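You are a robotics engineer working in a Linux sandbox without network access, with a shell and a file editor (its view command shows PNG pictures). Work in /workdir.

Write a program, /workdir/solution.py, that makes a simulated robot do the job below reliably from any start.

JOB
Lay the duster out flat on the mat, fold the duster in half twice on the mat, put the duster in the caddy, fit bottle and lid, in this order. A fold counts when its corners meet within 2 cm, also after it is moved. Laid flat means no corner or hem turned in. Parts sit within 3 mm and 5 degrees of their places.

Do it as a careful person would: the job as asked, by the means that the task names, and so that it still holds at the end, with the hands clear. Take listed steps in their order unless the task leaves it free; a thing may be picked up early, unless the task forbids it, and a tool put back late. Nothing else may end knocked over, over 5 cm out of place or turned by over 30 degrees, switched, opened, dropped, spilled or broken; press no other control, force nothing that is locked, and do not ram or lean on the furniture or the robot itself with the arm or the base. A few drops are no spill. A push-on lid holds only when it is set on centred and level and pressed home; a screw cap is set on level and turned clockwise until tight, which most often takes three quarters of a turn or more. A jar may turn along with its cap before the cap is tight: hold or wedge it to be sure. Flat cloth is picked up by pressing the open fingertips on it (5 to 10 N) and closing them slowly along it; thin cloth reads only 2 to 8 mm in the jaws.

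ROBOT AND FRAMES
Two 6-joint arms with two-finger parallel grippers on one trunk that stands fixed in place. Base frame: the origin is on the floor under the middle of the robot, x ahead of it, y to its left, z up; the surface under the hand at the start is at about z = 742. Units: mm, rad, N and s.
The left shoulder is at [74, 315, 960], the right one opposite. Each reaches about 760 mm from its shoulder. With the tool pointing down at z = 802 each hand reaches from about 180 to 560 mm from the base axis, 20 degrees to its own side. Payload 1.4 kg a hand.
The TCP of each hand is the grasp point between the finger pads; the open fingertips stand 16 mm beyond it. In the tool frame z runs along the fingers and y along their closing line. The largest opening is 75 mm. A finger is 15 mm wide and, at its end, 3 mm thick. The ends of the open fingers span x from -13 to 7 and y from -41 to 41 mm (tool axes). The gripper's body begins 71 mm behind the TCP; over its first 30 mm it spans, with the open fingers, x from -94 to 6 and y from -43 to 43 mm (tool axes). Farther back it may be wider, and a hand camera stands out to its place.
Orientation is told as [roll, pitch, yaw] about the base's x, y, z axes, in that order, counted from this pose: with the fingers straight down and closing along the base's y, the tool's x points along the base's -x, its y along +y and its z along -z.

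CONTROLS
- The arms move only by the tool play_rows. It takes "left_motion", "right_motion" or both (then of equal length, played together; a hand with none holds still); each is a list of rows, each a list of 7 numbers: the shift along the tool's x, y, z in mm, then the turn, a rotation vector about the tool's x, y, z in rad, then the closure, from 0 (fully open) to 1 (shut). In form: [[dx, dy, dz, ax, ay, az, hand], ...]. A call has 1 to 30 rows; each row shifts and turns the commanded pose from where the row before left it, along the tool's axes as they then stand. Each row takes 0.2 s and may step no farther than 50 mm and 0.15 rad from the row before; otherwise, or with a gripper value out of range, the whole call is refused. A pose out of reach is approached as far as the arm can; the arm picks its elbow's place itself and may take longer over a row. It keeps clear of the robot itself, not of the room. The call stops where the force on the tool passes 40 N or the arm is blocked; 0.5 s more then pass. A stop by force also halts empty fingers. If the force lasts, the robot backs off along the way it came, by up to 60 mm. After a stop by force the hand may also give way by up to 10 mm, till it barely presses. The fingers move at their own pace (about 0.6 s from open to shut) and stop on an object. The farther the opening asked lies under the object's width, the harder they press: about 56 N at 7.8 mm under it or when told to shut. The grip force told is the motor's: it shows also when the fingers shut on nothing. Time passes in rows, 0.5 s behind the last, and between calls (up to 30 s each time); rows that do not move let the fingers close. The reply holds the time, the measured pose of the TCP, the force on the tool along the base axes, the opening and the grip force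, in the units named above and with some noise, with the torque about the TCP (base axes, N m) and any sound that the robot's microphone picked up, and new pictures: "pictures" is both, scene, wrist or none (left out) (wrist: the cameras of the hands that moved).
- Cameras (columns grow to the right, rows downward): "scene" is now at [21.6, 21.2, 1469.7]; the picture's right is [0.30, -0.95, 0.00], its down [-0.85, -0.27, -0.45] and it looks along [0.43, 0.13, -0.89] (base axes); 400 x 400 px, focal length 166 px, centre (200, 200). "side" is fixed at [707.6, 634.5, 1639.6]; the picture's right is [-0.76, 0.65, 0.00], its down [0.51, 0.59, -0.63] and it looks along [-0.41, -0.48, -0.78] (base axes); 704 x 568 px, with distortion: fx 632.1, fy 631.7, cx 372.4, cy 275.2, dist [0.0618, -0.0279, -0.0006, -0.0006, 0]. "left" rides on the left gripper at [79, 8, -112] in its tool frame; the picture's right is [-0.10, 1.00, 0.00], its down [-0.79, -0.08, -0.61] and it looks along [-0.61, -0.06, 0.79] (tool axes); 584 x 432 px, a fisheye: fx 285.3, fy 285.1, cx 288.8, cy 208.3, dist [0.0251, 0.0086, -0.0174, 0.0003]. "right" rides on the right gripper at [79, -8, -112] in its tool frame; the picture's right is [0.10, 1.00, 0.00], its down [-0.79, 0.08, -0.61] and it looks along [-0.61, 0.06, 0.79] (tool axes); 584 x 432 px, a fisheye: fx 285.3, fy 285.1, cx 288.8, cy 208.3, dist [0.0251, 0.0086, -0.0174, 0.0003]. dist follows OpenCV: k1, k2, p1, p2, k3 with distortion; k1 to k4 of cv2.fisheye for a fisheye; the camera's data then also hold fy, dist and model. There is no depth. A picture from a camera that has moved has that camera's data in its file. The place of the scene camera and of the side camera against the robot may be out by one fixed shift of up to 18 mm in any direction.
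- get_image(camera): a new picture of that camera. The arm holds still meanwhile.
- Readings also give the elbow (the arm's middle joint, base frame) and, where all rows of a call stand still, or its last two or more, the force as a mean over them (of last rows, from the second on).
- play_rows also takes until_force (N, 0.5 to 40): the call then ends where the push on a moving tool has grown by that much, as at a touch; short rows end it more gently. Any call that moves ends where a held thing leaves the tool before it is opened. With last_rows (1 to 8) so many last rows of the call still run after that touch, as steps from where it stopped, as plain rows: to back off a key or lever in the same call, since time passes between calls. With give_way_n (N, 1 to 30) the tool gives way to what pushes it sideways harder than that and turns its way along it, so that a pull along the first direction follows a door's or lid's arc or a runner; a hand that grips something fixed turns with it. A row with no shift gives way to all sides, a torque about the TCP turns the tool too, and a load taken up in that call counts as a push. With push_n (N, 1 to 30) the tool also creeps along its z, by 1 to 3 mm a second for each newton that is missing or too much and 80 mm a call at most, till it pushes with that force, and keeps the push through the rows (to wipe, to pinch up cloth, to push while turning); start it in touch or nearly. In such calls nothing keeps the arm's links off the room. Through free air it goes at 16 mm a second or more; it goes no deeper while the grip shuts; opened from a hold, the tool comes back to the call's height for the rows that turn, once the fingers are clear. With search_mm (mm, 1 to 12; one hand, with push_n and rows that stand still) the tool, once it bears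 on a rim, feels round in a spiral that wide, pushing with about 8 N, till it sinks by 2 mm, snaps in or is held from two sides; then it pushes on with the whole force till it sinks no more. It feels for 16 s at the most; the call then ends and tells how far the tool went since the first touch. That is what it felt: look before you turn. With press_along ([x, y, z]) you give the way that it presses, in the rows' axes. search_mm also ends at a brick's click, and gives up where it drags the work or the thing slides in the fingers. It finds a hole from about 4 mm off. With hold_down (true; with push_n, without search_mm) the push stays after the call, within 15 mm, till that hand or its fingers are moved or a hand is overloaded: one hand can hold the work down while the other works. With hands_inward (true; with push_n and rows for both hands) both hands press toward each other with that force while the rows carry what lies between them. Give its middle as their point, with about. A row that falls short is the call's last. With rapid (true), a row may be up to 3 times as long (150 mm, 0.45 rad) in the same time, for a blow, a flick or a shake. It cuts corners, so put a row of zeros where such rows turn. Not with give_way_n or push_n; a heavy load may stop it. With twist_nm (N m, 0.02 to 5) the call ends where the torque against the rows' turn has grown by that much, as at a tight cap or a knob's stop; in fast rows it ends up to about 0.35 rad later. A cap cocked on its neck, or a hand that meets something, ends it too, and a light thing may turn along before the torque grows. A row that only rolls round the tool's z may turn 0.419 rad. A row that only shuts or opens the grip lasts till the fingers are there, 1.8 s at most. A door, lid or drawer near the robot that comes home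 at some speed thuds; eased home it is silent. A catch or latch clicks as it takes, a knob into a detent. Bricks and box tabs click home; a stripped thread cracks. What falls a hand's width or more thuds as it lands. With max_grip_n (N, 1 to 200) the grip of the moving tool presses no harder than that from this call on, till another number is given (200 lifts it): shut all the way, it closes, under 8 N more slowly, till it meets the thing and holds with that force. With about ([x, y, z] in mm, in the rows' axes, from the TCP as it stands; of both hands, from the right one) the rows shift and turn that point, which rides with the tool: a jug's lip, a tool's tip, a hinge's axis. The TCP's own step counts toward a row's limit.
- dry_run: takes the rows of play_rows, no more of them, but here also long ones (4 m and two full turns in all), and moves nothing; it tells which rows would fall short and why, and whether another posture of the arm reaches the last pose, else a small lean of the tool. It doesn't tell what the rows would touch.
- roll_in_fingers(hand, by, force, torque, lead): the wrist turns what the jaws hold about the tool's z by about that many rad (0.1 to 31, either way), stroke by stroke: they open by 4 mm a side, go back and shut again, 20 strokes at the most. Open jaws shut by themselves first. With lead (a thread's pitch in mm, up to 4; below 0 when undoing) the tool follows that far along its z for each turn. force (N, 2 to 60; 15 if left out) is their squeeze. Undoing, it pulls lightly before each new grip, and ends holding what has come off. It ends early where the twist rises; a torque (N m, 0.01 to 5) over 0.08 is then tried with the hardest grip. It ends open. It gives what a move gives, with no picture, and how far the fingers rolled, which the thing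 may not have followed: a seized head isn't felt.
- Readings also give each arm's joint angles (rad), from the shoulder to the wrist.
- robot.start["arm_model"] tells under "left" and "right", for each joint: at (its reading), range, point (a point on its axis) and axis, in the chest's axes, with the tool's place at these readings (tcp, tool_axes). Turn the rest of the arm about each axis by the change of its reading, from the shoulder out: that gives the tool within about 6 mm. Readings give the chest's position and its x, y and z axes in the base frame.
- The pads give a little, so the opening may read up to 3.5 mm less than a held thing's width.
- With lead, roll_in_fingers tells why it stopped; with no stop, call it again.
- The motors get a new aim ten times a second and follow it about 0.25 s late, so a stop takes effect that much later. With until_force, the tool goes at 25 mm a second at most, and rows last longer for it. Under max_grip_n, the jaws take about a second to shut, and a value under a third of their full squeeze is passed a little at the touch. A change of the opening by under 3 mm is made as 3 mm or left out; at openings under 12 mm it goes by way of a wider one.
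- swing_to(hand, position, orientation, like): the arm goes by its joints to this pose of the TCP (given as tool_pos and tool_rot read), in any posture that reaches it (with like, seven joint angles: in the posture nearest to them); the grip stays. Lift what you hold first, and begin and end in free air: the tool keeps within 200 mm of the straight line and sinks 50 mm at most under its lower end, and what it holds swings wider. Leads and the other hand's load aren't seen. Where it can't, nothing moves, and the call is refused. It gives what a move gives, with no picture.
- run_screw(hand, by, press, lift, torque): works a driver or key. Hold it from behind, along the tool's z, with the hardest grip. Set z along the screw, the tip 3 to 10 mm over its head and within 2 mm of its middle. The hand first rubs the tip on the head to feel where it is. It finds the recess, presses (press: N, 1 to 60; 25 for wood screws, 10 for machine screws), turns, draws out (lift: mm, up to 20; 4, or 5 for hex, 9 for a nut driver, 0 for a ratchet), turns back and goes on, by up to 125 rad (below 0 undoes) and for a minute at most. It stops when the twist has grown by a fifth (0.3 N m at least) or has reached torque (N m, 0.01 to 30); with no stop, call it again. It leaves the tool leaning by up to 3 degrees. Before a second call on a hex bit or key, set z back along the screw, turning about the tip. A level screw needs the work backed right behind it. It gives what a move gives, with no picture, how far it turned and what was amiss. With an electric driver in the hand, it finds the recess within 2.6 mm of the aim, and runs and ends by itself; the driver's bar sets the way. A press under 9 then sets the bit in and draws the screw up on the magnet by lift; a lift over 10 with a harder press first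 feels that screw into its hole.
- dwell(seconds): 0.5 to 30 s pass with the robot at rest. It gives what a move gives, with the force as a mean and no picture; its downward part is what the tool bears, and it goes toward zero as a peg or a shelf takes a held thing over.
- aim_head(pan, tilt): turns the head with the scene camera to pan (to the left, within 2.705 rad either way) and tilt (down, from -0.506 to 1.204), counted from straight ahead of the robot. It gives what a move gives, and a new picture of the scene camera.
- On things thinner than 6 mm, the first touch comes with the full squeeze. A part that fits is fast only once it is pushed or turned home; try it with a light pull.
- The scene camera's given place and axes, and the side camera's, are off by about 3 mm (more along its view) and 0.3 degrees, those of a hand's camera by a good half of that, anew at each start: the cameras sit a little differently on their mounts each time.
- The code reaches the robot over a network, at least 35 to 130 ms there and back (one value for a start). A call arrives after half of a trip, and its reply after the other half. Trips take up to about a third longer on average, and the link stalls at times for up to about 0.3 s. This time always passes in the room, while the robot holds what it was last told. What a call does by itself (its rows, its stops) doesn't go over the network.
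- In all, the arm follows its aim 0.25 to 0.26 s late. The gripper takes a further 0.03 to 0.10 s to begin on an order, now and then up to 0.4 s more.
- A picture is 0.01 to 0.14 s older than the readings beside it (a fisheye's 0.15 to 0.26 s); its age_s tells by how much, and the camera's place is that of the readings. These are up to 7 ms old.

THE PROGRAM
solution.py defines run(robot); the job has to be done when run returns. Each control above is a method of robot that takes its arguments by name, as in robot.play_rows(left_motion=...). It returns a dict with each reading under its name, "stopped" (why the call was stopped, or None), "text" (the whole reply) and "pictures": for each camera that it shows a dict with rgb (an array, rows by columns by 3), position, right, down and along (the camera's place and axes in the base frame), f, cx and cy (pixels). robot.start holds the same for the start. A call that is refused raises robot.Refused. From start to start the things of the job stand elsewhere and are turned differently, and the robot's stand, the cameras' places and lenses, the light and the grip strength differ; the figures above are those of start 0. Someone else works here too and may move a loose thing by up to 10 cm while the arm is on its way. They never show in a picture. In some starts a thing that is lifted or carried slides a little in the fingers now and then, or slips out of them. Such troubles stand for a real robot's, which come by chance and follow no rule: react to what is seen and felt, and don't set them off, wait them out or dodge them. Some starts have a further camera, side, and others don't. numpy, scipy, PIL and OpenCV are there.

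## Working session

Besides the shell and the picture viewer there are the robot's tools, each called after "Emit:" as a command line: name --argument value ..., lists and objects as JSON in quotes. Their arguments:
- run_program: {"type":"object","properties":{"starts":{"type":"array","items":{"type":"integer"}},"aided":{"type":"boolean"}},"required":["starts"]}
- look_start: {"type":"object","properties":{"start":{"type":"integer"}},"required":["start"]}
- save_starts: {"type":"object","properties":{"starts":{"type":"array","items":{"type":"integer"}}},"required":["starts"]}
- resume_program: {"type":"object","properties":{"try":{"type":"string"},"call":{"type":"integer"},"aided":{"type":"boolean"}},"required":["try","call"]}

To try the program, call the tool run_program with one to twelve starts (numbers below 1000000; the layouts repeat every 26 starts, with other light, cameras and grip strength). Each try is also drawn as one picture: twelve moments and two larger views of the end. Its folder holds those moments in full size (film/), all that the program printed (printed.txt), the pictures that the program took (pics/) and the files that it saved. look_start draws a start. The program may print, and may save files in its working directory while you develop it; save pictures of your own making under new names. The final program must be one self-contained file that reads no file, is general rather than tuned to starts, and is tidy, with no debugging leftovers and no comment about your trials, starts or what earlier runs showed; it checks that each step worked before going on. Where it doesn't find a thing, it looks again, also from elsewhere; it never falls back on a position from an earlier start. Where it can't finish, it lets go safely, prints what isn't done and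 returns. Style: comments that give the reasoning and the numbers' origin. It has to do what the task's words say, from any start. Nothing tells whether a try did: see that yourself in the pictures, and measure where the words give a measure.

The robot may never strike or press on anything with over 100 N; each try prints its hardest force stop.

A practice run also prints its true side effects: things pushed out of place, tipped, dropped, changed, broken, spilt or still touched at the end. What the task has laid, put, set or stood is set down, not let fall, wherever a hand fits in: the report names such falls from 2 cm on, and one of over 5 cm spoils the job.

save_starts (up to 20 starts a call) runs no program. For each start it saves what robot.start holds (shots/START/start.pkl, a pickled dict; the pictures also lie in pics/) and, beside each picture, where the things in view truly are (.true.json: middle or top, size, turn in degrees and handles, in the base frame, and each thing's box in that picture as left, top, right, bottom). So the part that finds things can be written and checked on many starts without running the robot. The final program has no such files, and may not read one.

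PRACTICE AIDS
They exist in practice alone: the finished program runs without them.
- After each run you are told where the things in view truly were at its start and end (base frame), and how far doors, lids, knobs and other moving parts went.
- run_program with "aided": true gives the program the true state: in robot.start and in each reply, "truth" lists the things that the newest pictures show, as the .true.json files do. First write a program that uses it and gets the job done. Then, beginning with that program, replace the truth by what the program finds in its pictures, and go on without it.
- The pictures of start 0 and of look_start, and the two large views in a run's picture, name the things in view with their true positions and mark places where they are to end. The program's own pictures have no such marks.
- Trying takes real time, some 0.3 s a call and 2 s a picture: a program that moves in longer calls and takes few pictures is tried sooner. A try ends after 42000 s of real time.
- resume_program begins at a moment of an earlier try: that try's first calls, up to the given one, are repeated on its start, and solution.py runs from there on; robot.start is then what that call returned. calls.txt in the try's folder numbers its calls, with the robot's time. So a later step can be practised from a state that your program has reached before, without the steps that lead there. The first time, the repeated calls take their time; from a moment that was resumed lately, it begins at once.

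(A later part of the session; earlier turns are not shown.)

```bash
cd /workdir; cat src/p08_opening.py; cat e23.py
```

```text
# ----------------------------------------------------------------------------
# Opening the duster out
# ----------------------------------------------------------------------------

def work_square(rig):
    """Where the duster is laid out: well on the mat, and as near both arms as that allows."""
    return Square(rig.floor.nearest((410, 0), DUSTER / 2 + 22), rig.floor.yaw, DUSTER / 2)


def shake(rig, hands):
    """Flaps the hanging duster to and fro; folds that only friction keeps fall open."""
    beats = [(-35, 70), (35, 0), (-35, 70), (35, 0), (-35, 70), (0, 0)]
    rig.follow([poses_of(rig.shifted(hands, at(ahead * rig.floor.axes[0], up))) for ahead, up in np.repeat(beats, 2, axis=0)],
               still=4, rapid=True)


def draw_out(rig, hand):
    """Lifts the duster by one hand and trails it across the mat, ending low and still holding it."""
    floor, stance = rig.floor, rig.arms[hand].stance
    near, wide = max(floor.local(np.array([310.0, 0.0]))[0], -150), SIDE[hand] * (floor.half[1] - 30)
    start, end, middle = floor.place((near + 150, -wide)), floor.place((near, wide)), work_square(rig).centre
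    park(rig, [OTHER[hand]])

    def over(place, height, yaw, most=1.8, pitch=0.0):
        return {hand: Stance(at(place, MAT_Z + height), wrist_yaw(hand, place, yaw, most), pitch)}

    # It is lifted over the middle of the mat, where a slip does no harm. Its diagonal is 417 mm.
    rig.line((over((stance.tips[:2] + middle) / 2, max(200, stance.tips[2] - MAT_Z), stance.yaw), 35), (over(middle, 425, stance.yaw, 0.8), 40))
    if hand in holding(rig):
        shake(rig, [hand])
        back = heading(start - end)
        rig.line((over(start, 425, back, 0.3), 40), still=1)
        # At the end the hand leans away from the duster, to make room for the other.
        rig.line((over(start + 100 * unit(end - start), 385, back, 0.5), 30), (over(end, 70, back, 1.0, 0.6), 30))


class Spreading(TwoHands):
    """The way in which both hands, from these stances, lift the duster, stretch it and lay it down.

    `overhang` tells how far the held hem is beyond each hand's jaws."""

    TOP = DUSTER + 20

    def __init__(self, rig, stances, body, grips=None):
        super().__init__(stances)
        self.rig, self.floor = rig, rig.floor
        self.twist = wrap(self.floor.yaw + np.pi / 2 - self.line)
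        # The held hem is drawn away from the robot or toward it, whichever keeps the same
        # face up: turning the duster over would twist the corners in the jaws.
        self.way = 1 if cross2(along(self.line), body - self.middle) > -25 else -1
        self.overhang = dict.fromkeys(SIDE, 20.0)
        if grips:
            out = -self.way * left_of(unit((grips["left"].spot.tip - grips["right"].spot.tip)[:2]))
            self.overhang = {hand: np.clip(grip.overhang(out), 10, 62) for hand, grip in grips.items()}
        beyond = np.mean([*self.overhang.values()])
        # Along the mat: the duster ends 22 mm inside its edge, or where the hands can still stand upright.
        # A run of 400 mm drags the free hem 100 mm, as far as the arms' reach and the leaflet allow.
        origin = self.floor.local(np.zeros(2))[0]
        edge = self.floor.half[0] - 22
        self.end = self.way * np.clip(self.way * (origin + 395) + 130, DUSTER - edge - beyond, edge - beyond)
        self.start = np.clip(self.end - 400 * self.way, origin + 200, min(self.floor.half[0] + 15, origin + 720))
        self.hang = np.clip(self.start, origin + 300, origin + 480)
        self.length = DUSTER - beyond

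    def over(self, middle, height, twist, width):
        """Hands that are near each other lean apart."""
        inward = -0.6 * ramp(width, 280, 170) * along(self.line + twist)
        return {hand: stance.swung(SIDE[hand] * inward) for hand, stance in super().over(middle, height, twist, width).items()}

    def hold_at(self, ahead, height, width):
        """The hold so far along the mat; a wide one moves toward the mat's middle."""
        play = max(self.floor.half[1] - 30 - max(width, DUSTER) / 2, 0)
        middle = self.floor.place((ahead, np.clip(self.floor.local(np.zeros(2))[1], -play, play)))
        return self.over(middle, height, self.twist, width)

    def lift(self):
        width = max(self.width - 12, min(self.width, 220), 160)
        top = self.hold_at(self.hang, self.TOP, width)
        centre = (top["left"].tips + top["right"].tips)[:2] / 2
        return [(self.over(self.middle + (centre - self.middle) * share, height, share * self.twist, width), 35)
                for share, height in ((0.1, 120), (0.4, 220), (0.8, 290))] + [(top, 35)]

    def landing(self, width):
        """The stances at the end, and how far the hands must turn against the duster to have them."""
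        ends, cost = self.hold_at(self.end, 3, width), 0.0
        for hand, stance in ends.items():
            stance = stance.moved(at(self.way * (DUSTER - self.length - self.overhang[hand]) * self.floor.axes[0], 0))
            found = stances_at(self.rig, hand, stance.tips, [stance.yaw], [stance.pitch] if width < 220 else PITCHES)
            ends[hand] = found[0][1] if found else stance
            cost += abs(wrap(ends[hand].yaw - bearing(hand, stance.tips)) - self.yaw(hand, stance.tips, self.twist)) + (not found)
        if self.rig.stance_gap(ends) < 0:
            return self.hold_at(self.end, 5, width), cost + 1
        return ends, cost

    def is_clear(self):
        return all(self.rig.stance_gap(stances) > -8 for stances in straight(self.stances, self.lift()))

    def stretch(self):
        """Parts the hands until the soft arms stay behind their command, and tells the width.

        While it is less than a hem's, they pull harder: a fold may be all that holds."""
        arms = self.rig.arms
        width = norm(arms["left"].stance.tips - arms["right"].stance.tips)
        while width < DUSTER * np.sqrt(2) and len(holding(self.rig)) == 2:
            width += 22
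            self.rig.line((self.hold_at(self.hang, self.TOP, width), 12), still=1)
            reached = norm(arms["left"].tips() - arms["right"].tips())
            if width - reached > (13 if reached > 245 else 32):
                return max(reached - (4 if reached > 245 else 10), 150)
        return width

    def run(self):
        """Ends on the mat, still holding, and tells how wide the hold is."""
        rig, way = self.rig, self.way
        rig.line(*self.lift())
        width = self.stretch()
        if len(holding(rig)) < 2:
            return 0
        ends, cost = self.landing(width)
        back, out = at(-way * self.floor.axes[0], 0), at(self.floor.axes[1], 0)
        flap = max(DUSTER - self.length - 21, 20)    # what hangs over in front, beyond the top of the pinched loop
        say('lay way', way, 'start', float(self.start), 'end', float(self.end), 'twist', self.twist, 'width', width, 'overhang', np.array([*self.overhang.values()]), 'cost', float(cost)) #DEV

        def near_end(behind, height, inward=0.0):
            return {hand: s.moved(behind * back + height * UP - inward * SIDE[hand] * out) for hand, s in ends.items()}

        # The free hem meets the mat while the hands move on, so it trails instead of curling under.
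        # For the same reason the hands back up as the held hem comes down.
        rig.line((self.hold_at(self.start, self.length + 20, width), 30),
                 (self.hold_at(self.start + 120 * way, self.length - 45, width), 26),
                 (near_end(0, flap + 22), 30), (near_end(0, flap - 6), 10), (near_end(0.8 * flap, 2, 2), 6))
        return width


def best_pair(rig, duster, least, pinched):
    """Grips for both hands on what is most likely one hem, or None if no pair is worth `least`.

    Once the duster lies fairly open, only a hem of full length has both its corners free. The
    corners that were `pinched` last are better left to hang and trail, which smooths them."""
    pairs, fairly_open = [], ramp(duster.spread, 0.55, 0.7)
    for i, a in enumerate(duster.corners[:5]):
        for b in duster.corners[i + 1:9]:
            length = norm(a.tip - b.tip)
            worth = a.quality * (0.35 + 0.65 * ramp(b.quality, 0, 0.8))
            worth *= 0.3 + 0.7 * ramp(duster.bulge(a.tip, b.tip), 30, 12)
            worth *= 0.15 + 0.85 * ramp(length, 170 + 65 * fairly_open, 265 + 18 * fairly_open) * ramp(length, 330, 307)
            worth *= (1 - 0.15 * fairly_open) ** sum(norm(c.tip[:2] - place[:2]) < 75 for c in (a, b) for place in pinched)
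            if worth > least and 200 < length < 370:
                pairs += [(worth, a, b), (worth, b, a)]
    best = least, None
    for worth, left, right in sorted(pairs, key=lambda p: -p[0]):
        if worth <= best[0] or left.tip[1] < right.tip[1] - 110:
            continue
        choices = [{"left": a, "right": b} for a in spot_grips(rig, "left", left, toward=(right.tip - left.tip)[:2])[:7]
                   for b in spot_grips(rig, "right", right, toward=(left.tip - right.tip)[:2])[:7]]
        for grips in sorted(choices, key=lambda grips: grips["left"].cost + grips["right"].cost)[:18]:
            spreading = Spreading(rig, {hand: grip.shut() for hand, grip in grips.items()}, duster.centre, grips)
            value = worth * np.exp(-0.1 * (grips["left"].cost + grips["right"].cost) - 0.06 * abs(spreading.twist))
            if value > best[0]:
                value *= np.exp(-0.25 * spreading.landing(260)[1])
            if value > best[0] and grips_gap(rig, grips) > 0 and spreading.is_clear():
                best = value, grips
    say('pair', best[0], least) #DEV
    return best[1]


def best_first_grip(rig, duster, hem):
    """One hand's grip on the likeliest corner, or on its longer hem; the hand on the mat's side trails it out more easily."""
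    best = 0.0, None
    for corner in duster.corners[:6]:
        longer = int(np.argmax(corner.runs))
        spot = corner.hem_spot(longer, min(corner.runs[longer] - 25, 110)) if hem and corner.runs[longer] > 75 else corner
        for hand in SIDE:
            for grip in spot_grips(rig, hand, spot)[:1]:
                value = corner.quality * np.exp(-0.25 * grip.cost + SIDE[hand] * (rig.mat.centre[1] - 40) / 500)
                best = max(best, (value, {hand: grip}), key=lambda b: b[0])
    return best[1]


def best_second_grip(rig, hand, duster):
    """The free hand's grip on the trailed-out duster: the held corner's neighbour, if that shows.

    The opposite corner would give two stacked triangles, so a point on one of its hems is taken instead.
    If the duster is still a lump, its far end will do, as the stretch opens it."""
    held, best = rig.arms[OTHER[hand]].stance, (0.0, None)
    end = duster.border[np.argmax(np.linalg.norm(duster.border - held.tips[:2], axis=1))]
    spots = [(0.03, Spot(end, unit(end - held.tips[:2]), duster.eye))]
    for corner in duster.corners[:8]:
        length = norm(corner.tip - held.tips)
        if length > 335:
            spots.append((0.15 * corner.quality, corner))
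            spots += [(corner.quality * (0.3 + 0.6 * ramp(run, 75, 155)), corner.hem_spot(hem, min(run - 25, 130)))
                      for hem, run in enumerate(corner.runs) if run >= 75]
        elif length > 130:
            neighbour = ramp(length, 215, 245) * ramp(length, 305, 280)
            spots.append((corner.quality * (0.2 + 0.4 * ramp(length, 130, 205) + 1.6 * neighbour), corner))
    for worth, spot in sorted(spots, key=lambda s: -s[0]):
        for grip in spot_grips(rig, hand, spot)[:8] if worth > best[0] else []:
            spreading = Spreading(rig, {hand: grip.shut(), OTHER[hand]: held}, duster.centre)
            if grips_gap(rig, {hand: grip}) > 0 and spreading.is_clear():
                best = max(best, (worth * np.exp(-0.15 * grip.cost), {hand: grip}), key=lambda b: b[0])
                break
    say('second', best[0], [(round(float(w), 2), int(norm(s.tip - held.tips))) for w, s in spots]) #DEV
    return best[1]


def fetch(rig):
    """Finds the duster in the caddy or anywhere on the table, and trails it back onto the mat."""
    def finder(view, place):
        try:
            duster = Duster([view], place.centre, 230)
        except Failed:
            return None
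        return duster if rig.mat.local(duster.centre)[0] < MAT_HALF else None   # the leaflet shows a duster too

    duster = search(rig, "duster", finder, [Square(rig.caddy.centre, 0, 150)] + table_places(rig, -1))
    others = [box for name, (box, _) in rig.room.items() if name not in ("caddy", "lid")]
    contour = duster.border.astype(np.float32)

    def worth(place):
        """Well inside its outline, and clear of the caddy's walls and the other things."""
        clear = min(abs(rig.caddy.outside(place)), *(box.distance(place) for box in others))
        return min(cv2.pointPolygonTest(contour, place, True), 30) + min(clear, 55) - 0.02 * norm(place - duster.centre)

    place = np.array(max(product(*np.linspace(contour.min(0), contour.max(0), 21).T), key=worth), float)
    hand = "left" if place[1] > 0 else "right"
    park(rig, [OTHER[hand]])
    grip = Grip(None, Stance(at(place, MAT_Z + 3), bearing(hand, place)), 44, np.zeros(2), 0)
    if pinch(rig, {hand: grip}):
        rig.line(({hand: rig.arms[hand].stance.raised_to(MAT_Z + 380)}, 30))
        draw_out(rig, hand)
        set_down(rig)


def spread_once(rig, duster, stuck, pinched):
    """One round of opening the duster out. Every round tends to free more of its hem and corners."""
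    best = duster.corners[0].quality if duster.corners else 0
    least = max(best * (0.2 - 0.17 * ramp(duster.spread, 0.4, 0.8)), 0.02)
    grips = None if stuck else best_pair(rig, duster, least, pinched)
    if grips is None:
        grips = best_first_grip(rig, duster, hem=stuck % 2 == 0 and stuck > 0)
        if grips is None:
            raise Failed("no corner of the duster is in reach")
        park(rig, [hand for hand in SIDE if hand not in grips])
    if len(take_hold(rig, grips)) == 1:
        draw_out(rig, holding(rig)[0])
    for last in (False, False, True):
        if len(holding(rig)) == 1:
            free, grips = OTHER[holding(rig)[0]], None
            duster = survey(rig, [free], Square(work_square(rig).place((-20, 30 * SIDE[free])), 0, 150), 380)
            second = duster and best_second_grip(rig, free, duster)
            if second:
                take_hold(rig, second)
        if len(holding(rig)) < 2:
            break
        width = Spreading(rig, {hand: arm.stance for hand, arm in rig.arms.items()}, duster.centre, grips).run()
        if len(holding(rig)) < 2:
            break
        if last or width < DUSTER + 20:
            let_go(rig, SIDE)
            break
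        # Held wider than a hem, it lies as two stacked triangles, and their tip is next to both held corners.
        free = min(SIDE, key=lambda hand: getattr(rig.arms[hand].grip.spot, "quality", 0) - (rig.arms[hand].width > 2.9))
        say('diagonal', width, 'free', free) #DEV
        let_go(rig, [free])
        rig.line(({OTHER[free]: rig.arms[OTHER[free]].stance.moved(15 * UP).swung(-0.3 * SIDE[OTHER[free]] * rig.floor.axes[1])}, 10))
    # With one hand left on it, it is trailed out and set down rather than dropped.
    for hand in holding(rig):
        if rig.arms[hand].stance.tips[2] > MAT_Z + 100:
            draw_out(rig, hand)
    set_down(rig)


class Hem:
    """One of the four sides of a duster that lies roughly square, between its outline's farthest points."""

    def __init__(self, duster, tips, corners):
        a, b, c, d = tips
        self.ends, self.way, self.lack = (a, b), unit(b - a), DUSTER - norm(b - a)
        self.out, self.bulge = -left_of(self.way), duster.bulge(a, b)
        self.slack = DUSTER - (norm(c - b) + norm(a - d)) / 2   # what the duster lacks behind this hem
        self.flaw, self.cut = max(self.lack, self.bulge), 0.0
        # A tip may keep a slight curl however it is pressed. Where the hems' lines meet is then the better measure.
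        if duster.spread > 0.955:
            line = Square(corners[:2].mean(0), heading(corners[1] - corners[0]), (norm(corners[1] - corners[0]) / 2, 60))
            points = np.abs(line.local(duster.border))
            self.flaw = max(DUSTER - 2 * line.half[0], points[np.all(points < line.half - (25, 0), axis=1), 1].max())
            self.cut = max(np.linalg.norm(duster.border - corner, axis=1).min() for corner in corners[:2])


def hems_of(duster, mat):
    box = duster.rectangle(mat.axes[0])
    return [Hem(duster, *(np.roll(points, -index, axis=0) for points in (duster.tips(box), duster.quad(box)))) for index in range(4)]


def iron(rig, hem, outward):
    """Shut fingertips press on both corners of a hem, drag it outward and then pull it taut.

    That draws out ridges and pleats, and makes none of its own, as a pinch would. They then dab
    their way out over the corners, which flattens a tip that curls up.
    Where a corner is out of reach, that hand takes a point of the hem further in."""
    outward, lack = np.clip(rig.floor.room(hem.ends, hem.out) - 16, 0, outward), np.clip(hem.lack, 0, 70)
    # It is also drawn sideways if an end is off the mat, or would be once it is taut.
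    rooms = [rig.floor.room(hem.ends, apart) - 12 - lack / 2 for apart in (-hem.way, hem.way)]
    aside = (np.clip(-rooms[0], 0, max(rooms[1], 0)) - np.clip(-rooms[1], 0, max(rooms[0], 0))) * hem.way
    for insets in sorted(product((11, 55, 100), repeat=2), key=sum)[:6]:
        strokes = [Stroke(at(end - inset * apart - 11 * hem.out, MAT_Z + 2),
                          [outward * hem.out + aside + 5 * apart, 6 * hem.out + (14 + lack / 2) * apart], [7.5 * (hem.out + apart)] * 2)
                   for end, apart, inset in zip(hem.ends, (-hem.way, hem.way), insets)]
        plan = plan_strokes(rig, SIDE, strokes)
        if plan:
            say('IRON', *hem.ends, 'lack', hem.lack, 'bulge', hem.bulge, 'slack', float(hem.slack), 'outward', float(outward), 'aside', aside, 'insets', insets) #DEV
            make_strokes(rig, plan, 4, 0.6)
            return True
    say('IRON', *hem.ends, 'lack', hem.lack, 'cost inf') #DEV
    return False


class Opener:
    """Chooses the next step toward a flat duster, and remembers what has been tried."""

    def __init__(self, rig):
        self.rig = rig
        self.before, self.stuck = 0.0, 0
        self.pinched, self.ironed = [], []     # where the hands last held it; the ways it has been ironed since

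    def hems_to_iron(self, duster):
        """The hem that was held comes first, as the slack lies there; then the worst of the others.

        Each corner is ironed once at least. A hem is ironed twice only where little is left to do."""
        hems = hems_of(duster, self.rig.mat)
        if duster.spread < 0.7 or max(max(hem.lack, 1.5 * hem.bulge) for hem in hems) > 95 or len(self.ironed) >= 4 + 2 * (duster.spread > 0.93):
            return
        for hem in hems:
            hem.done = sum(hem.out @ way > 0.7 for way in self.ironed)
            hem.held = bool(self.pinched) and hem.out @ unit(np.mean(self.pinched, axis=0)[:2] - duster.centre) > 0.7
            hem.off = 8 - self.rig.floor.room(duster.border, -hem.out)
        for index, hem in enumerate(hems):
            hem.fresh = (not hem.done) * ((not hems[index - 1].done) + (not hems[index - 3].done))   # corners not yet ironed
            if hem.held and not hem.done:
                yield hem, max(hem.slack + 12, hem.off + 10, 15)
        for hem in sorted(hems, key=lambda hem: 15 * hem.done - 1.5 * hem.flaw - 4 * hem.fresh):
            flawed = hem.flaw > 7 or hem.cut > 13 or hem.off > 4 or self.rig.mat.outside(np.array(hem.ends)).max() > -3
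            if (flawed and hem.done <= (duster.spread > 0.93)) or hem.fresh == max(1, *(other.fresh for other in hems)):
                yield hem, max(hem.bulge + 8, hem.off + 10)

    def is_done(self, duster):
        """The least that can turn in is 21 mm of the weave: that cuts 15 mm off a corner, or 20 off a side.

        Less than that are ripples. Those are ironed out too, as long as that promises to help."""
        hems, mat = hems_of(duster, self.rig.mat), self.rig.mat
        say('flat?', 'flaw', np.array([h.flaw for h in hems]), 'cut', np.array([h.cut for h in hems]), 'out', float(mat.outside(duster.border).max()), 'yaw', heading(hems[0].way)) #DEV
        return (not duster.unseen and duster.spread > 0.962 and mat.outside(duster.border).max() < 2
                and all(max(hem.flaw, hem.cut) < 13 for hem in hems) and not any(self.hems_to_iron(duster)))

    def step(self, duster):
        for hem, outward in self.hems_to_iron(duster):
            self.ironed.append(hem.out)
            if iron(self.rig, hem, outward):
                return
        if self.is_done(duster):    # what was left to iron is out of reach
            return
        # A round that opened nothing would only repeat itself: two layers were pinched as one.
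        failed = duster.spread < min(self.before + 0.03, 0.62) or (abs(duster.spread - self.before) < 0.004 and duster.spread < 0.9)
        self.stuck, self.before, self.ironed = self.stuck + failed, 0.0 if failed else duster.spread, []
        spread_once(self.rig, duster, self.stuck * failed, self.pinched)
        self.pinched = [arm.tips() for arm in self.rig.arms.values()]
_run, _in, _fold0 = run, lies_in_caddy, folded
def close_looks(rig, hand, corner, out, label, n=1):
    for wish, distance in ((-UP, 200), (unit(at(-out, -0.5)), 170))[:n]:
        pts = np.array([corner + at(d, 0) for d in ((0, 0), (30, 0), (-30, 0), (0, 30), (0, -30))]) - at(15 * out, 0)
        try: look_at(rig, [hand], pts, distance, wish=wish); say('CLOSE', label, len(DEV['views']) - 1)
        except Knocked: raise
        except Failed as f: say('no close look', f)
def lies_in_caddy(rig, way):
    seen = _in(rig, way); good = gaps(rig).max() < 21; say('VERDICT seen', seen, 'true', gaps(rig).max(), DEV['V'])
    close_looks(rig, 'right', own(rig).mean(0), unit(rig.caddy.axes[1] - rig.caddy.axes[0]), 'caddy')
    DEV['V'] = dict(smooth=1 - DEV['V']['smooth'])
    return good or DEV['t'] > 680
def folded(duster, way, folds):
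    rig = DEV['rig']; box = _fold0(duster, way, folds); rough = duster.rectangle(way)
    if rig.mat.outside(duster.centre) > 0 or folds == 1: return box
    if gaps(rig).max() < 60: close_looks(rig, 'left', at(rough.place(rough.half * (-1, 1)), 748), unit(rough.axes[1] - rough.axes[0]), 'packet', 2)
    if box is None and gaps(rig).max() < 30: say('ACCEPTED by truth'); return rough
    if gaps(rig).max() > 34: say('REJECTED by truth', box is not None); return None
    return box
def run(robot):
    DEV['limit'] = 900; DEV['V'] = dict(smooth=DEV['var'] % 2)
    try: _run(Spy(robot))
    except TimeUp: say('TIME UP')
```

```bash
cd /workdir; cat src/p01_geometry.py src/dev.py
```

```text
import re
from itertools import permutations, product

import cv2
import numpy as np
from scipy import ndimage
from scipy.optimize import least_squares, lsq_linear
from scipy.spatial.transform import Rotation

# ----------------------------------------------------------------------------
# Geometry and kinematics (mm, rad)
# ----------------------------------------------------------------------------

MAT_Z = 742.0       # top of the mat, from the task
TABLE_Z = 740.0     # the mat is 2 mm thick
MAT_HALF = 210.0    # the mat is 420 mm square
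TIP = 16.0          # the fingertips stand this far beyond the TCP
OPENING = 75.0
UP = np.array([0.0, 0.0, 1.0])
FINGERS_DOWN = np.diag([-1.0, 1.0, -1.0])   # tool axes at roll = pitch = yaw = 0
SIDE = {"left": 1, "right": -1}
OTHER = {"left": "right", "right": "left"}

# Joint ranges of robot.start["arm_model"] (its third joint is locked and left
# out), less a margin for the friction lead that is added to every command.
JOINT_MIN = np.array([-2.50, -1.45, 0.60, -1.49, 0.10, -2.025])   # the elbow is straight at 0.24
JOINT_MAX = np.array([2.50, 2.00, 2.95, 1.49, 3.04, 2.025])
SPARE, MARGIN = 14.0, 0.07      # of reach and of each joint's range, as the true arm differs by some mm and degrees


class Failed(Exception):
    """A step cannot be finished; the text says why."""


class Knocked(Failed):
    """The robot stopped a move because the arm met something or lost its load."""


def turn(vector):
    return cv2.Rodrigues(np.array(vector, float))[0]


def turn_vector(matrix):
    return Rotation.from_matrix(matrix).as_rotvec()


def norm(v):
    return float(np.linalg.norm(v))


def unit(v):
    return np.asarray(v, float) / max(norm(v), 1e-9)


def heading(v):
    return float(np.arctan2(v[1], v[0]))


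def along(angle):
    return np.array([np.cos(angle), np.sin(angle)])


def left_of(v):
    return np.array([-v[1], v[0]])


def wrap(angle, period=2 * np.pi):
    return (angle + period / 2) % period - period / 2


def at(xy, z):
    return np.array([xy[0], xy[1], z], float)


def ramp(value, bad, good):
    """0 at `bad` and beyond, 1 at `good` and beyond."""
    return np.clip((value - bad) / (good - bad), 0, 1)


def cross2(a, b):
    return a[..., 0] * b[..., 1] - a[..., 1] * b[..., 0]


def arm_base(hand):
    """Where the first joint's upright axis passes the shoulder's height."""
    return np.array([60.0, 300.0 * SIDE[hand], 960.0])


def forward(hand, q):
    """TCP, tool axes, and a point and the axis of each joint.

    The link lengths are the distances between the axes in arm_model."""
    s = SIDE[hand]
    links = [((0, 0, 0), (0, 0, -s), q[0]),
             ((20, 0, 0), (0, 1, 0), q[1]),
             ((0, 0, 264), (0, 1, 0), q[2] - np.pi / 2),
             ((245, 0, 60), (0, 1, 0), q[3]),
             ((74, 0, 0), (0, 0, s), q[4] - np.pi / 2),
             ((0, 0, 0), (-s, 0, 0), q[5])]
    p, rot, points, axes = arm_base(hand), np.eye(3), [], []
    for offset, axis, angle in links:
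        p = p + rot @ offset
        points.append(p)
        axes.append(rot @ axis)
        rot = rot @ turn(np.multiply(axis, angle))
    tool = rot @ np.array([[0, 0, 1], [0, 1, 0], [-1, 0, 0]])
    return p + rot @ (166.3, 0, -44), tool, np.array(points), np.array(axes)


def inverse(hand, p, rot):
    """Joint angles (elbow up) and the reach in mm that is left to spare."""
    s = SIDE[hand]
    wrist = p - 44 * rot[:, 0] - 166.3 * rot[:, 2] - arm_base(hand)
    azimuth = heading(wrist)
    out = at(along(azimuth), 0)
    across = np.array([-out[1], out[0], 0.0])
    z = rot[:, 2]
    pitch = np.arctan2(-z[2], z @ out)
    r = np.hypot(*wrist[:2]) - 20 - 74 * np.cos(pitch)
    h = wrist[2] + 74 * np.sin(pitch)
    upper, fore, span = 264.0, np.hypot(245, 60), np.hypot(r, h)
    bend = np.arccos(np.clip((span**2 - upper**2 - fore**2) / (2 * upper * fore), -1, 1))
    shoulder = np.arctan2(r, h) - np.arctan2(fore * np.sin(bend), upper + fore * np.cos(bend))
    elbow = bend + np.arctan2(60, 245)
    x0 = -np.sin(pitch) * out - np.cos(pitch) * UP
    y0 = np.array([z[1] * x0[2] - z[2] * x0[1], z[2] * x0[0] - z[0] * x0[2], z[0] * x0[1] - z[1] * x0[0]])
    roll = np.arctan2(rot[:, 0] @ y0, rot[:, 0] @ x0)
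    q = [-s * azimuth, shoulder, elbow, pitch - shoulder - elbow + np.pi / 2,
         np.pi / 2 + s * np.arcsin(np.clip(z @ across, -1, 1)), -s * roll]
    return np.array(q), upper + fore - span


def reaches(hand, p, rot, spare=SPARE, margin=MARGIN):
    q, left = inverse(hand, p, rot)
    return left >= spare and np.all(q >= JOINT_MIN + margin) and np.all(q <= JOINT_MAX - margin)


# Balls that cover a hand, as x, y, z in the tool's axes and radius: from the task's
# figures for the fingers, body and camera, and the pictures for the rest.
HAND_BALLS = np.array([(-8, 0, -22, 24), (-24, 0, -55, 38), (-44, 0, -88, 52), (-44, 52, -80, 26),
                       (-44, -52, -80, 26), (-80, 29, -86, 21), (-80, -29, -86, 21), (-8, 29, -86, 21), (-8, -29, -86, 21),
                       (-44, 0, -135, 40), (35, 0, -118, 22), (84, 0, -116, 24)], float)
FINGER_BALLS = np.array([(-3, 30, 0, 22), (-3, -30, 0, 22), (-25, 44, -45, 26), (-25, -44, -45, 26)], float)   # open


def balls(hand, q):
    """Balls that cover the hand, wrist and arm at these joint angles: x, y, z, radius."""
    p, rot, points, axes = forward(hand, q)
    shoulder, elbow, wrist, last = points[1:5]
    arm = [last, last + 62 * SIDE[hand] * axes[4]] + [*np.linspace(wrist, elbow, 5), (shoulder + elbow) / 2, shoulder]
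    radii = [44, 44, 52, 62, 64, 74, 76, 44, 44]    # the forearm is cranked, so it needs larger ones
    return np.vstack([np.c_[p + HAND_BALLS[:, :3] @ rot.T, HAND_BALLS[:, 3]], np.c_[arm, radii]])


def gap(a, b):
    """The least distance between two sets of balls."""
    return float((np.linalg.norm(a[:, None, :3] - b[:, :3], axis=2) - a[:, None, 3] - b[:, 3]).min())


def body_gap(hand, q):
    """How clear an arm keeps of its own shoulder and of the beam that carries it.

    The robot cuts a move short of these; the sizes are fitted to where dry_run says so."""
    p, rot = forward(hand, q)[:2]
    shape = np.vstack([np.c_[p + FINGER_BALLS[:, :3] @ rot.T, FINGER_BALLS[:, 3]], balls(hand, q)])
    beam = np.hypot(np.maximum(shape[:, 0] - 175, 0), np.maximum(shape[:, 2] - 870, 0)) - shape[:, 3]
    return min(beam[:-1].min(), gap(shape[:len(FINGER_BALLS) + len(HAND_BALLS)], shape[-2:]) - 22)


def bearing(hand, p):
    return heading(np.asarray(p)[:2] - arm_base(hand)[:2])


def facing(yaw, pitch=0.0, roll=0.0):
    """Fingers down, closing across the heading `yaw`, then swung forward by `pitch` and to the left by `roll`.

    The hand's camera is at the back and looks along that heading."""
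    return turn(yaw * UP) @ turn([0, -pitch, 0]) @ turn([roll, 0, 0]) @ FINGERS_DOWN


class Stance:
    """Where the middle of the fingertips is (x = -3, z = 16 in the tool) and how the hand faces."""

    def __init__(self, tips, yaw, pitch=0.0, roll=0.0):
        self.tips, self.yaw, self.pitch, self.roll = np.array(tips, float), float(yaw), float(pitch), float(roll)

    def moved(self, shift):
        return Stance(self.tips + shift, self.yaw, self.pitch, self.roll)

    def raised_to(self, z):
        return self.moved((z - self.tips[2]) * UP)

    def swung(self, way):
        """The fingers swung further toward this level direction, by its length in rad."""
        ahead = along(self.yaw)
        return Stance(self.tips, self.yaw, self.pitch + way @ ahead, self.roll + way @ left_of(ahead))

    def pointing(self):
        return facing(self.yaw, self.pitch, self.roll)[:, 2]

    def leant(self, hand, lean):
        rot = turn(at(lean * along(bearing(hand, self.tips) - np.pi / 2), 0)) @ facing(self.yaw, self.pitch, self.roll)
        return self.tips - rot @ (-3, 0, TIP), rot

    def lean(self, hand):
        """How far the hand must swing away from its shoulder to get there; None if it cannot."""
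        for high in np.arange(0, 1.75, 0.1):
            if reaches(hand, *self.leant(hand, high)):
                low = max(high - 0.1, 0)
                for _ in range(5 if high else 0):
                    middle = (low + high) / 2
                    low, high = (low, middle) if reaches(hand, *self.leant(hand, middle)) else (middle, high)
                return high
        return None

    def eased(self, hand):
        """Turned back about the fingers where the last joint would pass its end stop."""
        stance = self
        for _ in range(3):
            p, rot = stance.leant(hand, 0)
            last = inverse(hand, p, rot)[0][5]
            if abs(last) <= 1.954:
                break
            rot = rot @ turn(SIDE[hand] * (last - np.clip(last, -1.95, 1.95)) * UP)
            stance = stance_of(self.tips - rot @ (-3, 0, TIP), rot)
        return stance

    def pose(self, hand):
        """The tool's pose; for a place that is too far, or too near the robot, at the nearest one that will do."""
        stance = self.eased(hand)
        for _ in range(20):
            pose = stance.leant(hand, 0)
            if inverse(hand, *pose)[1] < SPARE:
                pose = stance.leant(hand, stance.lean(hand) or 0)
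            if not reaches(hand, *pose):
                pose = within_range(hand, *pose)
            lacking = -body_gap(hand, inverse(hand, *pose)[0]) if stance.tips[0] < 380 else 0
            if lacking <= 0:
                break
            stance = stance.moved((lacking + 1, 0, 0))
        return pose


def within_range(hand, p, rot):
    """The nearest pose that the joints allow. The fingertips' place goes first: 1 mm of it counts as 3 degrees."""
    low, high = np.maximum(JOINT_MIN + MARGIN, (-3, -3, 0.72, -3, -3, -3)), JOINT_MAX - MARGIN    # that elbow leaves SPARE
    q, tips = np.clip(inverse(hand, p, rot)[0], low, high), p + rot @ (-3, 0, TIP)
    for _ in range(8):
        place, tool, points, axes = forward(hand, q)
        place = place + tool @ (-3, 0, TIP)
        error, slope = np.r_[tips - place, 20 * turn_vector(rot @ tool.T)], np.vstack([np.cross(axes, place - points).T, 20 * axes.T])
        step = lsq_linear(slope, error, (np.maximum(low - q, -0.25), np.minimum(high - q, 0.25)), method="bvls").x
        q = q + step
        if norm(step) < 0.003:
            break
    return forward(hand, q)[:2]


def backed(pose, distance):
    return pose[0] - distance * pose[1][:, 2], pose[1]


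def stance_of(p, rot):
    yaw, back, roll = Rotation.from_matrix(rot @ FINGERS_DOWN).as_euler("ZYX")
    return Stance(p + rot @ (-3, 0, TIP), yaw, -back, roll)


def poses_of(stances):
    return {hand: stance.pose(hand) for hand, stance in stances.items()}


def angles_of(poses):
    return {hand: inverse(hand, *pose)[0] for hand, pose in poses.items()}


def wrist_yaw(hand, tips, yaw, most=1.8):
    """The yaw nearest to `yaw` that the last joint allows at this place."""
    home = bearing(hand, tips)
    return home + float(np.clip(wrap(yaw - home), -most, most))


# ---- development only ----
import pickle, os, time
DEV = dict(views=[], truth=None, t=0, calls=0, log=[], rig=None)
def say(*a):
    s = ' '.join(np.array2string(np.asarray(x), precision=1, suppress_small=True) if isinstance(x, np.ndarray) else ('%.2f' % x if isinstance(x, float) else str(x)) for x in a)
    with open('dev.txt', 'a') as f: f.write('[%d %.0fs] %s\n' % (DEV['calls'], DEV['t'], s))
class TimeUp(BaseException): pass
class Spy:
    def __init__(s, robot): s.r = robot; s.start = robot.start; s.Refused = robot.Refused; DEV['truth'] = robot.start.get('truth')
    def __getattr__(s, n):
        f = getattr(s.r, n)
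        def g(**k):
            if DEV['t'] > DEV.get('limit', 1e9): raise TimeUp()
            r = f(**k); DEV['calls'] += 1; DEV['t'] = r.get('t', DEV['t'])
            if r.get('truth'):
                old = {t['name'] + ('T' if 'top' in t else ''): t for t in DEV['truth'] or []}
                old.update({t['name'] + ('T' if 'top' in t else ''): t for t in r['truth']}); DEV['truth'] = list(old.values())
            if r.get('stopped'): say('STOPPED', r['stopped'], '|', r.get('text','')[:0])
            if 'sound' in r.get('text', '') or 'heard' in r.get('text', ''): say('SOUND', [l for l in r['text'].split('\n') if 'sound' in l or 'heard' in l])
            return r
        return g
def truth(name, top=False):
    for t in DEV['truth'] or []:
        if t['name'] == name and ('top' in t) == top: return t
def keep(view, label=''):
    d = {k: (np.packbits(v) if k == 'covered' else v) for k, v in view.__dict__.items() if k not in ('smooth', 'share', 'rgb')}
    os.makedirs('views', exist_ok=True); n = len(DEV['views']); DEV['views'].append(0)
    cv2.imwrite('views/%03d.png' % n, view.rgb[:, :, ::-1])
    pickle.dump((d, label, DEV['truth'], DEV['calls'], DEV['rig'] and DEV['rig'].mat and DEV['rig'].mat.__dict__), open('views/%03d.pkl' % n, 'wb'))
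    du = truth('duster')
    say('view', n, label, getattr(view, 'hand', ''), getattr(view, 'support', ''), *([view.surprise * [1, 1, 1, 57, 57, 57]] if hasattr(view, 'surprise') else []), *([np.array(du['own_corners']).astype(int).tolist(), du['lies_open']] if du else []))
    return view
_look = Rig.look
def _look2(self, hand, *a, **k):
    DEV['rig'] = self
    import sys
    v=_look(self, hand, *a, **k); v.hand=hand; v.width=self.arms[hand].width
    return keep(v, sys._getframe(1).f_code.co_name.replace('<listcomp>','look_at'))
Rig.look = _look2
def side_view(rig, label='side'):
    if 'side' in rig.robot.start['pictures'] or DEV.get('side'): return keep(View(rig.robot.get_image(camera='side')['pictures']['side']), label)
def _flat(o):
    if isinstance(o, Spy): return None
    if type(o).__name__ in globals() and hasattr(o, '__dict__'): return ('__obj__', type(o).__name__, _flat(o.__dict__))
    if isinstance(o, dict): return {k: _flat(v) for k, v in o.items()}
    if isinstance(o, (list, tuple)): return type(o)(_flat(v) for v in o)
    return o
def _unflat(o):
    if isinstance(o, tuple) and len(o) == 3 and isinstance(o[0], str) and o[0] == '__obj__':
        x = object.__new__(globals()[o[1]]); x.__dict__.update(_unflat(o[2])); return x
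    if isinstance(o, dict): return {k: _unflat(v) for k, v in o.items()}
    if isinstance(o, (list, tuple)): return type(o)(_unflat(v) for v in o)
    return o
def save_state(obj, name):
    pickle.dump((_flat(obj), DEV['truth']), open('state_%s.pkl' % name, 'wb')); say('STATE', name)
def load_state(path, robot):
    obj, DEV['truth'] = pickle.load(open(path, 'rb')); obj = _unflat(obj); getattr(obj, 'rig', obj).robot = robot; getattr(obj, 'rig', obj).chance = np.random.default_rng(0); return obj
try: DEV['var']=int(os.getcwd().split('start')[-1].split('_')[0])
except Exception: DEV['var']=0
def offset(rig):
    return at(rig.mat.centre-np.array(truth('mat',True)['top'][:2]),0)
def own(rig):
    return np.array(truth('duster')['own_corners'])+offset(rig)
def dev_pinch(rig,grips,shifts):
    for h,g in grips.items():
        c=g.spot or Spot(g.stance.tips,None); d=np.linalg.norm(own(rig)[:,:2]-c.tip[:2]-shifts[h][:2],axis=1) if truth('duster') else np.zeros(1)
        say('PINCH',h,type(c).__name__,c.tip,'q',float(getattr(c,'quality',0)),'angle',float(getattr(c,'angle',0)),'own',int(d.argmin()),float(d.min()),'bite',g.bite,'draw',g.draw,'cost',float(g.cost),'yaw',int(np.degrees(wrap(g.stance.yaw))),'pitch',g.stance.pitch,'shift',shifts[h],'err',rig.arms[h].tips()-g.stance.tips-shifts[h],'F',rig.arms[h].force)
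def dev_look(rig,hands,label):
    if not DEV.get('looks',1): return
    for h in hands:
        v=View(rig.robot.get_image(camera=h)['pictures'][h]); a=rig.arms[h]; a.calibration.correct(v,a.read,a.q,a.lag(),None); v.hand=h; v.width=a.width
        keep(v,label); say('  tips',h,a.tips(),'w',a.width)
    if label in ('hang','draped','carried','inside','tent','shaken','unshaken') and not side_view(rig,label+'_side'):
        keep(View(rig.robot.get_image(camera='scene')['pictures']['scene']),label+'_scene')
def gaps(rig):
    c=own(rig); return np.array([np.linalg.norm(c[i]-c[j]) for i,j in ((0,1),(1,2),(2,3),(3,0),(0,2),(1,3))])
def dev_fold(rig,duster,box,stray):
    if 'plan' in DEV and box.half.max()<110 and rig.mat.outside(box.centre)<0: dev_at(DEV['plan'],'after',[])
    say('FOLD size',2*box.half,'at',box.centre,'yaw',box.yaw,'stray',float(stray.min()),float(stray.max()),'spread',duster.spread,*(['gaps',gaps(rig),'top',truth('duster')['top_z'],'open',truth('duster')['lies_open']] if truth('duster') else []))
def dev_part(rig,hand,part):
    rig.look(hand,learn=False); dev_parts(rig)
def dev_parts(rig):
    if truth('caddy'):
        c=Square(truth('caddy',True)['top'],np.radians(truth('caddy',True)['yaw']+90),0)
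        say('  TRUE', *[x for n in ('polish bottle','caddy lid') for x in (n,c.local(truth(n)['centre']),truth(n)['foot_top_z'],truth(n)['yaw'],truth(n)['tilt'])],'caddy',truth('caddy')['centre'],truth('caddy')['yaw'])
def dev_round(rig,duster):
    n=DEV['round']=DEV.get('round',-1)+1
    du=truth('duster')
    say('ROUND',n,'spread',duster.spread,*(['true',du['lies_open'],'top',du['top_z'],'gaps',gaps(rig)] if du else []),'unseen',duster.unseen,[round(float(c.quality),2) for c in duster.corners[:4]])

def dev_at(p,label,hands,*more):
    rig=p.rig; dev_look(rig,hands,'near')
    if label in ('lifted','top','laid') and DEV.get('looks',1): side_view(rig,label+'_side')
    if not truth('duster'): return
    loc=lambda c: np.c_[(c[...,:2]-p.origin)@p.way,(c[...,:2]-p.origin)@p.across,c[...,2]-MAT_Z].round().astype(int).tolist()
    if label=='before': DEV['ids']=np.argsort(own(rig)[:,:2]@p.way); DEV['plan']=p
    ids=DEV['ids']; a,b=rig.arms[p.first],rig.arms[p.second]
    say('AT',label,'moving',ids[:2].tolist(),loc(own(rig)[ids[:2]]),'static',loc(own(rig)[ids[2:]]),'A',loc(a.tips()[None]),'B',loc(b.tips()[None]),'w',a.width,b.width,'F',(a.force.round().tolist(),b.force.round().tolist()) if label in('top','laid') else '',*[loc(m[None]) if isinstance(m,np.ndarray) and m.shape==(3,) else m for m in more])
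def dev_packet(rig,box,label,hands):
    dev_look(rig,hands,'near')
    if DEV.get('looks',1) and label!='carried': side_view(rig,label+'_side') or hands or dev_look(rig,['right'],'near')
    if truth('duster'):
        c=own(rig); tips=rig.arms['right'].tips()
        if label=='before': DEV['order']=np.argsort(c[:,2]); DEV['hand']=np.sign(cross2(box.axes[0],c.mean(0)[:2]-box.centre))
        u=box.axes[0] if label in ('before','held','after') else along(heading(tips-c.mean(0))+DEV['hand']*0.55)
        d=c[DEV['order']]-c[DEV['order'][0]]
        say('PK',label,'(short,inward,z)',np.c_[d[:,:2]@u,-DEV['hand']*d[:,:2]@left_of(u),d[:,2]].round().astype(int).tolist()[1:],'at',c.mean(0),'max',gaps(rig).max(),'head',heading(u),'tips',tips,'w',rig.arms['right'].width)

DEV['V']={}
def dev_pk(rig, label, hands, u):
    dev_look(rig, hands, 'near')
    if DEV.get('looks',1): side_view(rig, label + '_side')
    if not truth('duster'): return
    c = own(rig)
    if label == 'before': DEV['order'] = np.argsort(c[:, 2])
    d = c[DEV['order']] - c[DEV['order'][0]]
    say('PK', label, '(along,left,z)', np.c_[d[:, :2] @ u, d[:, :2] @ left_of(u), d[:, 2]].round().astype(int).tolist()[1:], 'at', at(rig.caddy.local(c.mean(0)), c[:, 2].mean()), 'max', gaps(rig).max(), 'open', truth('duster')['lies_open'], 'top', truth('duster')['top_z'], 'tips', rig.arms['right'].tips(), 'w', rig.arms['right'].width)
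```

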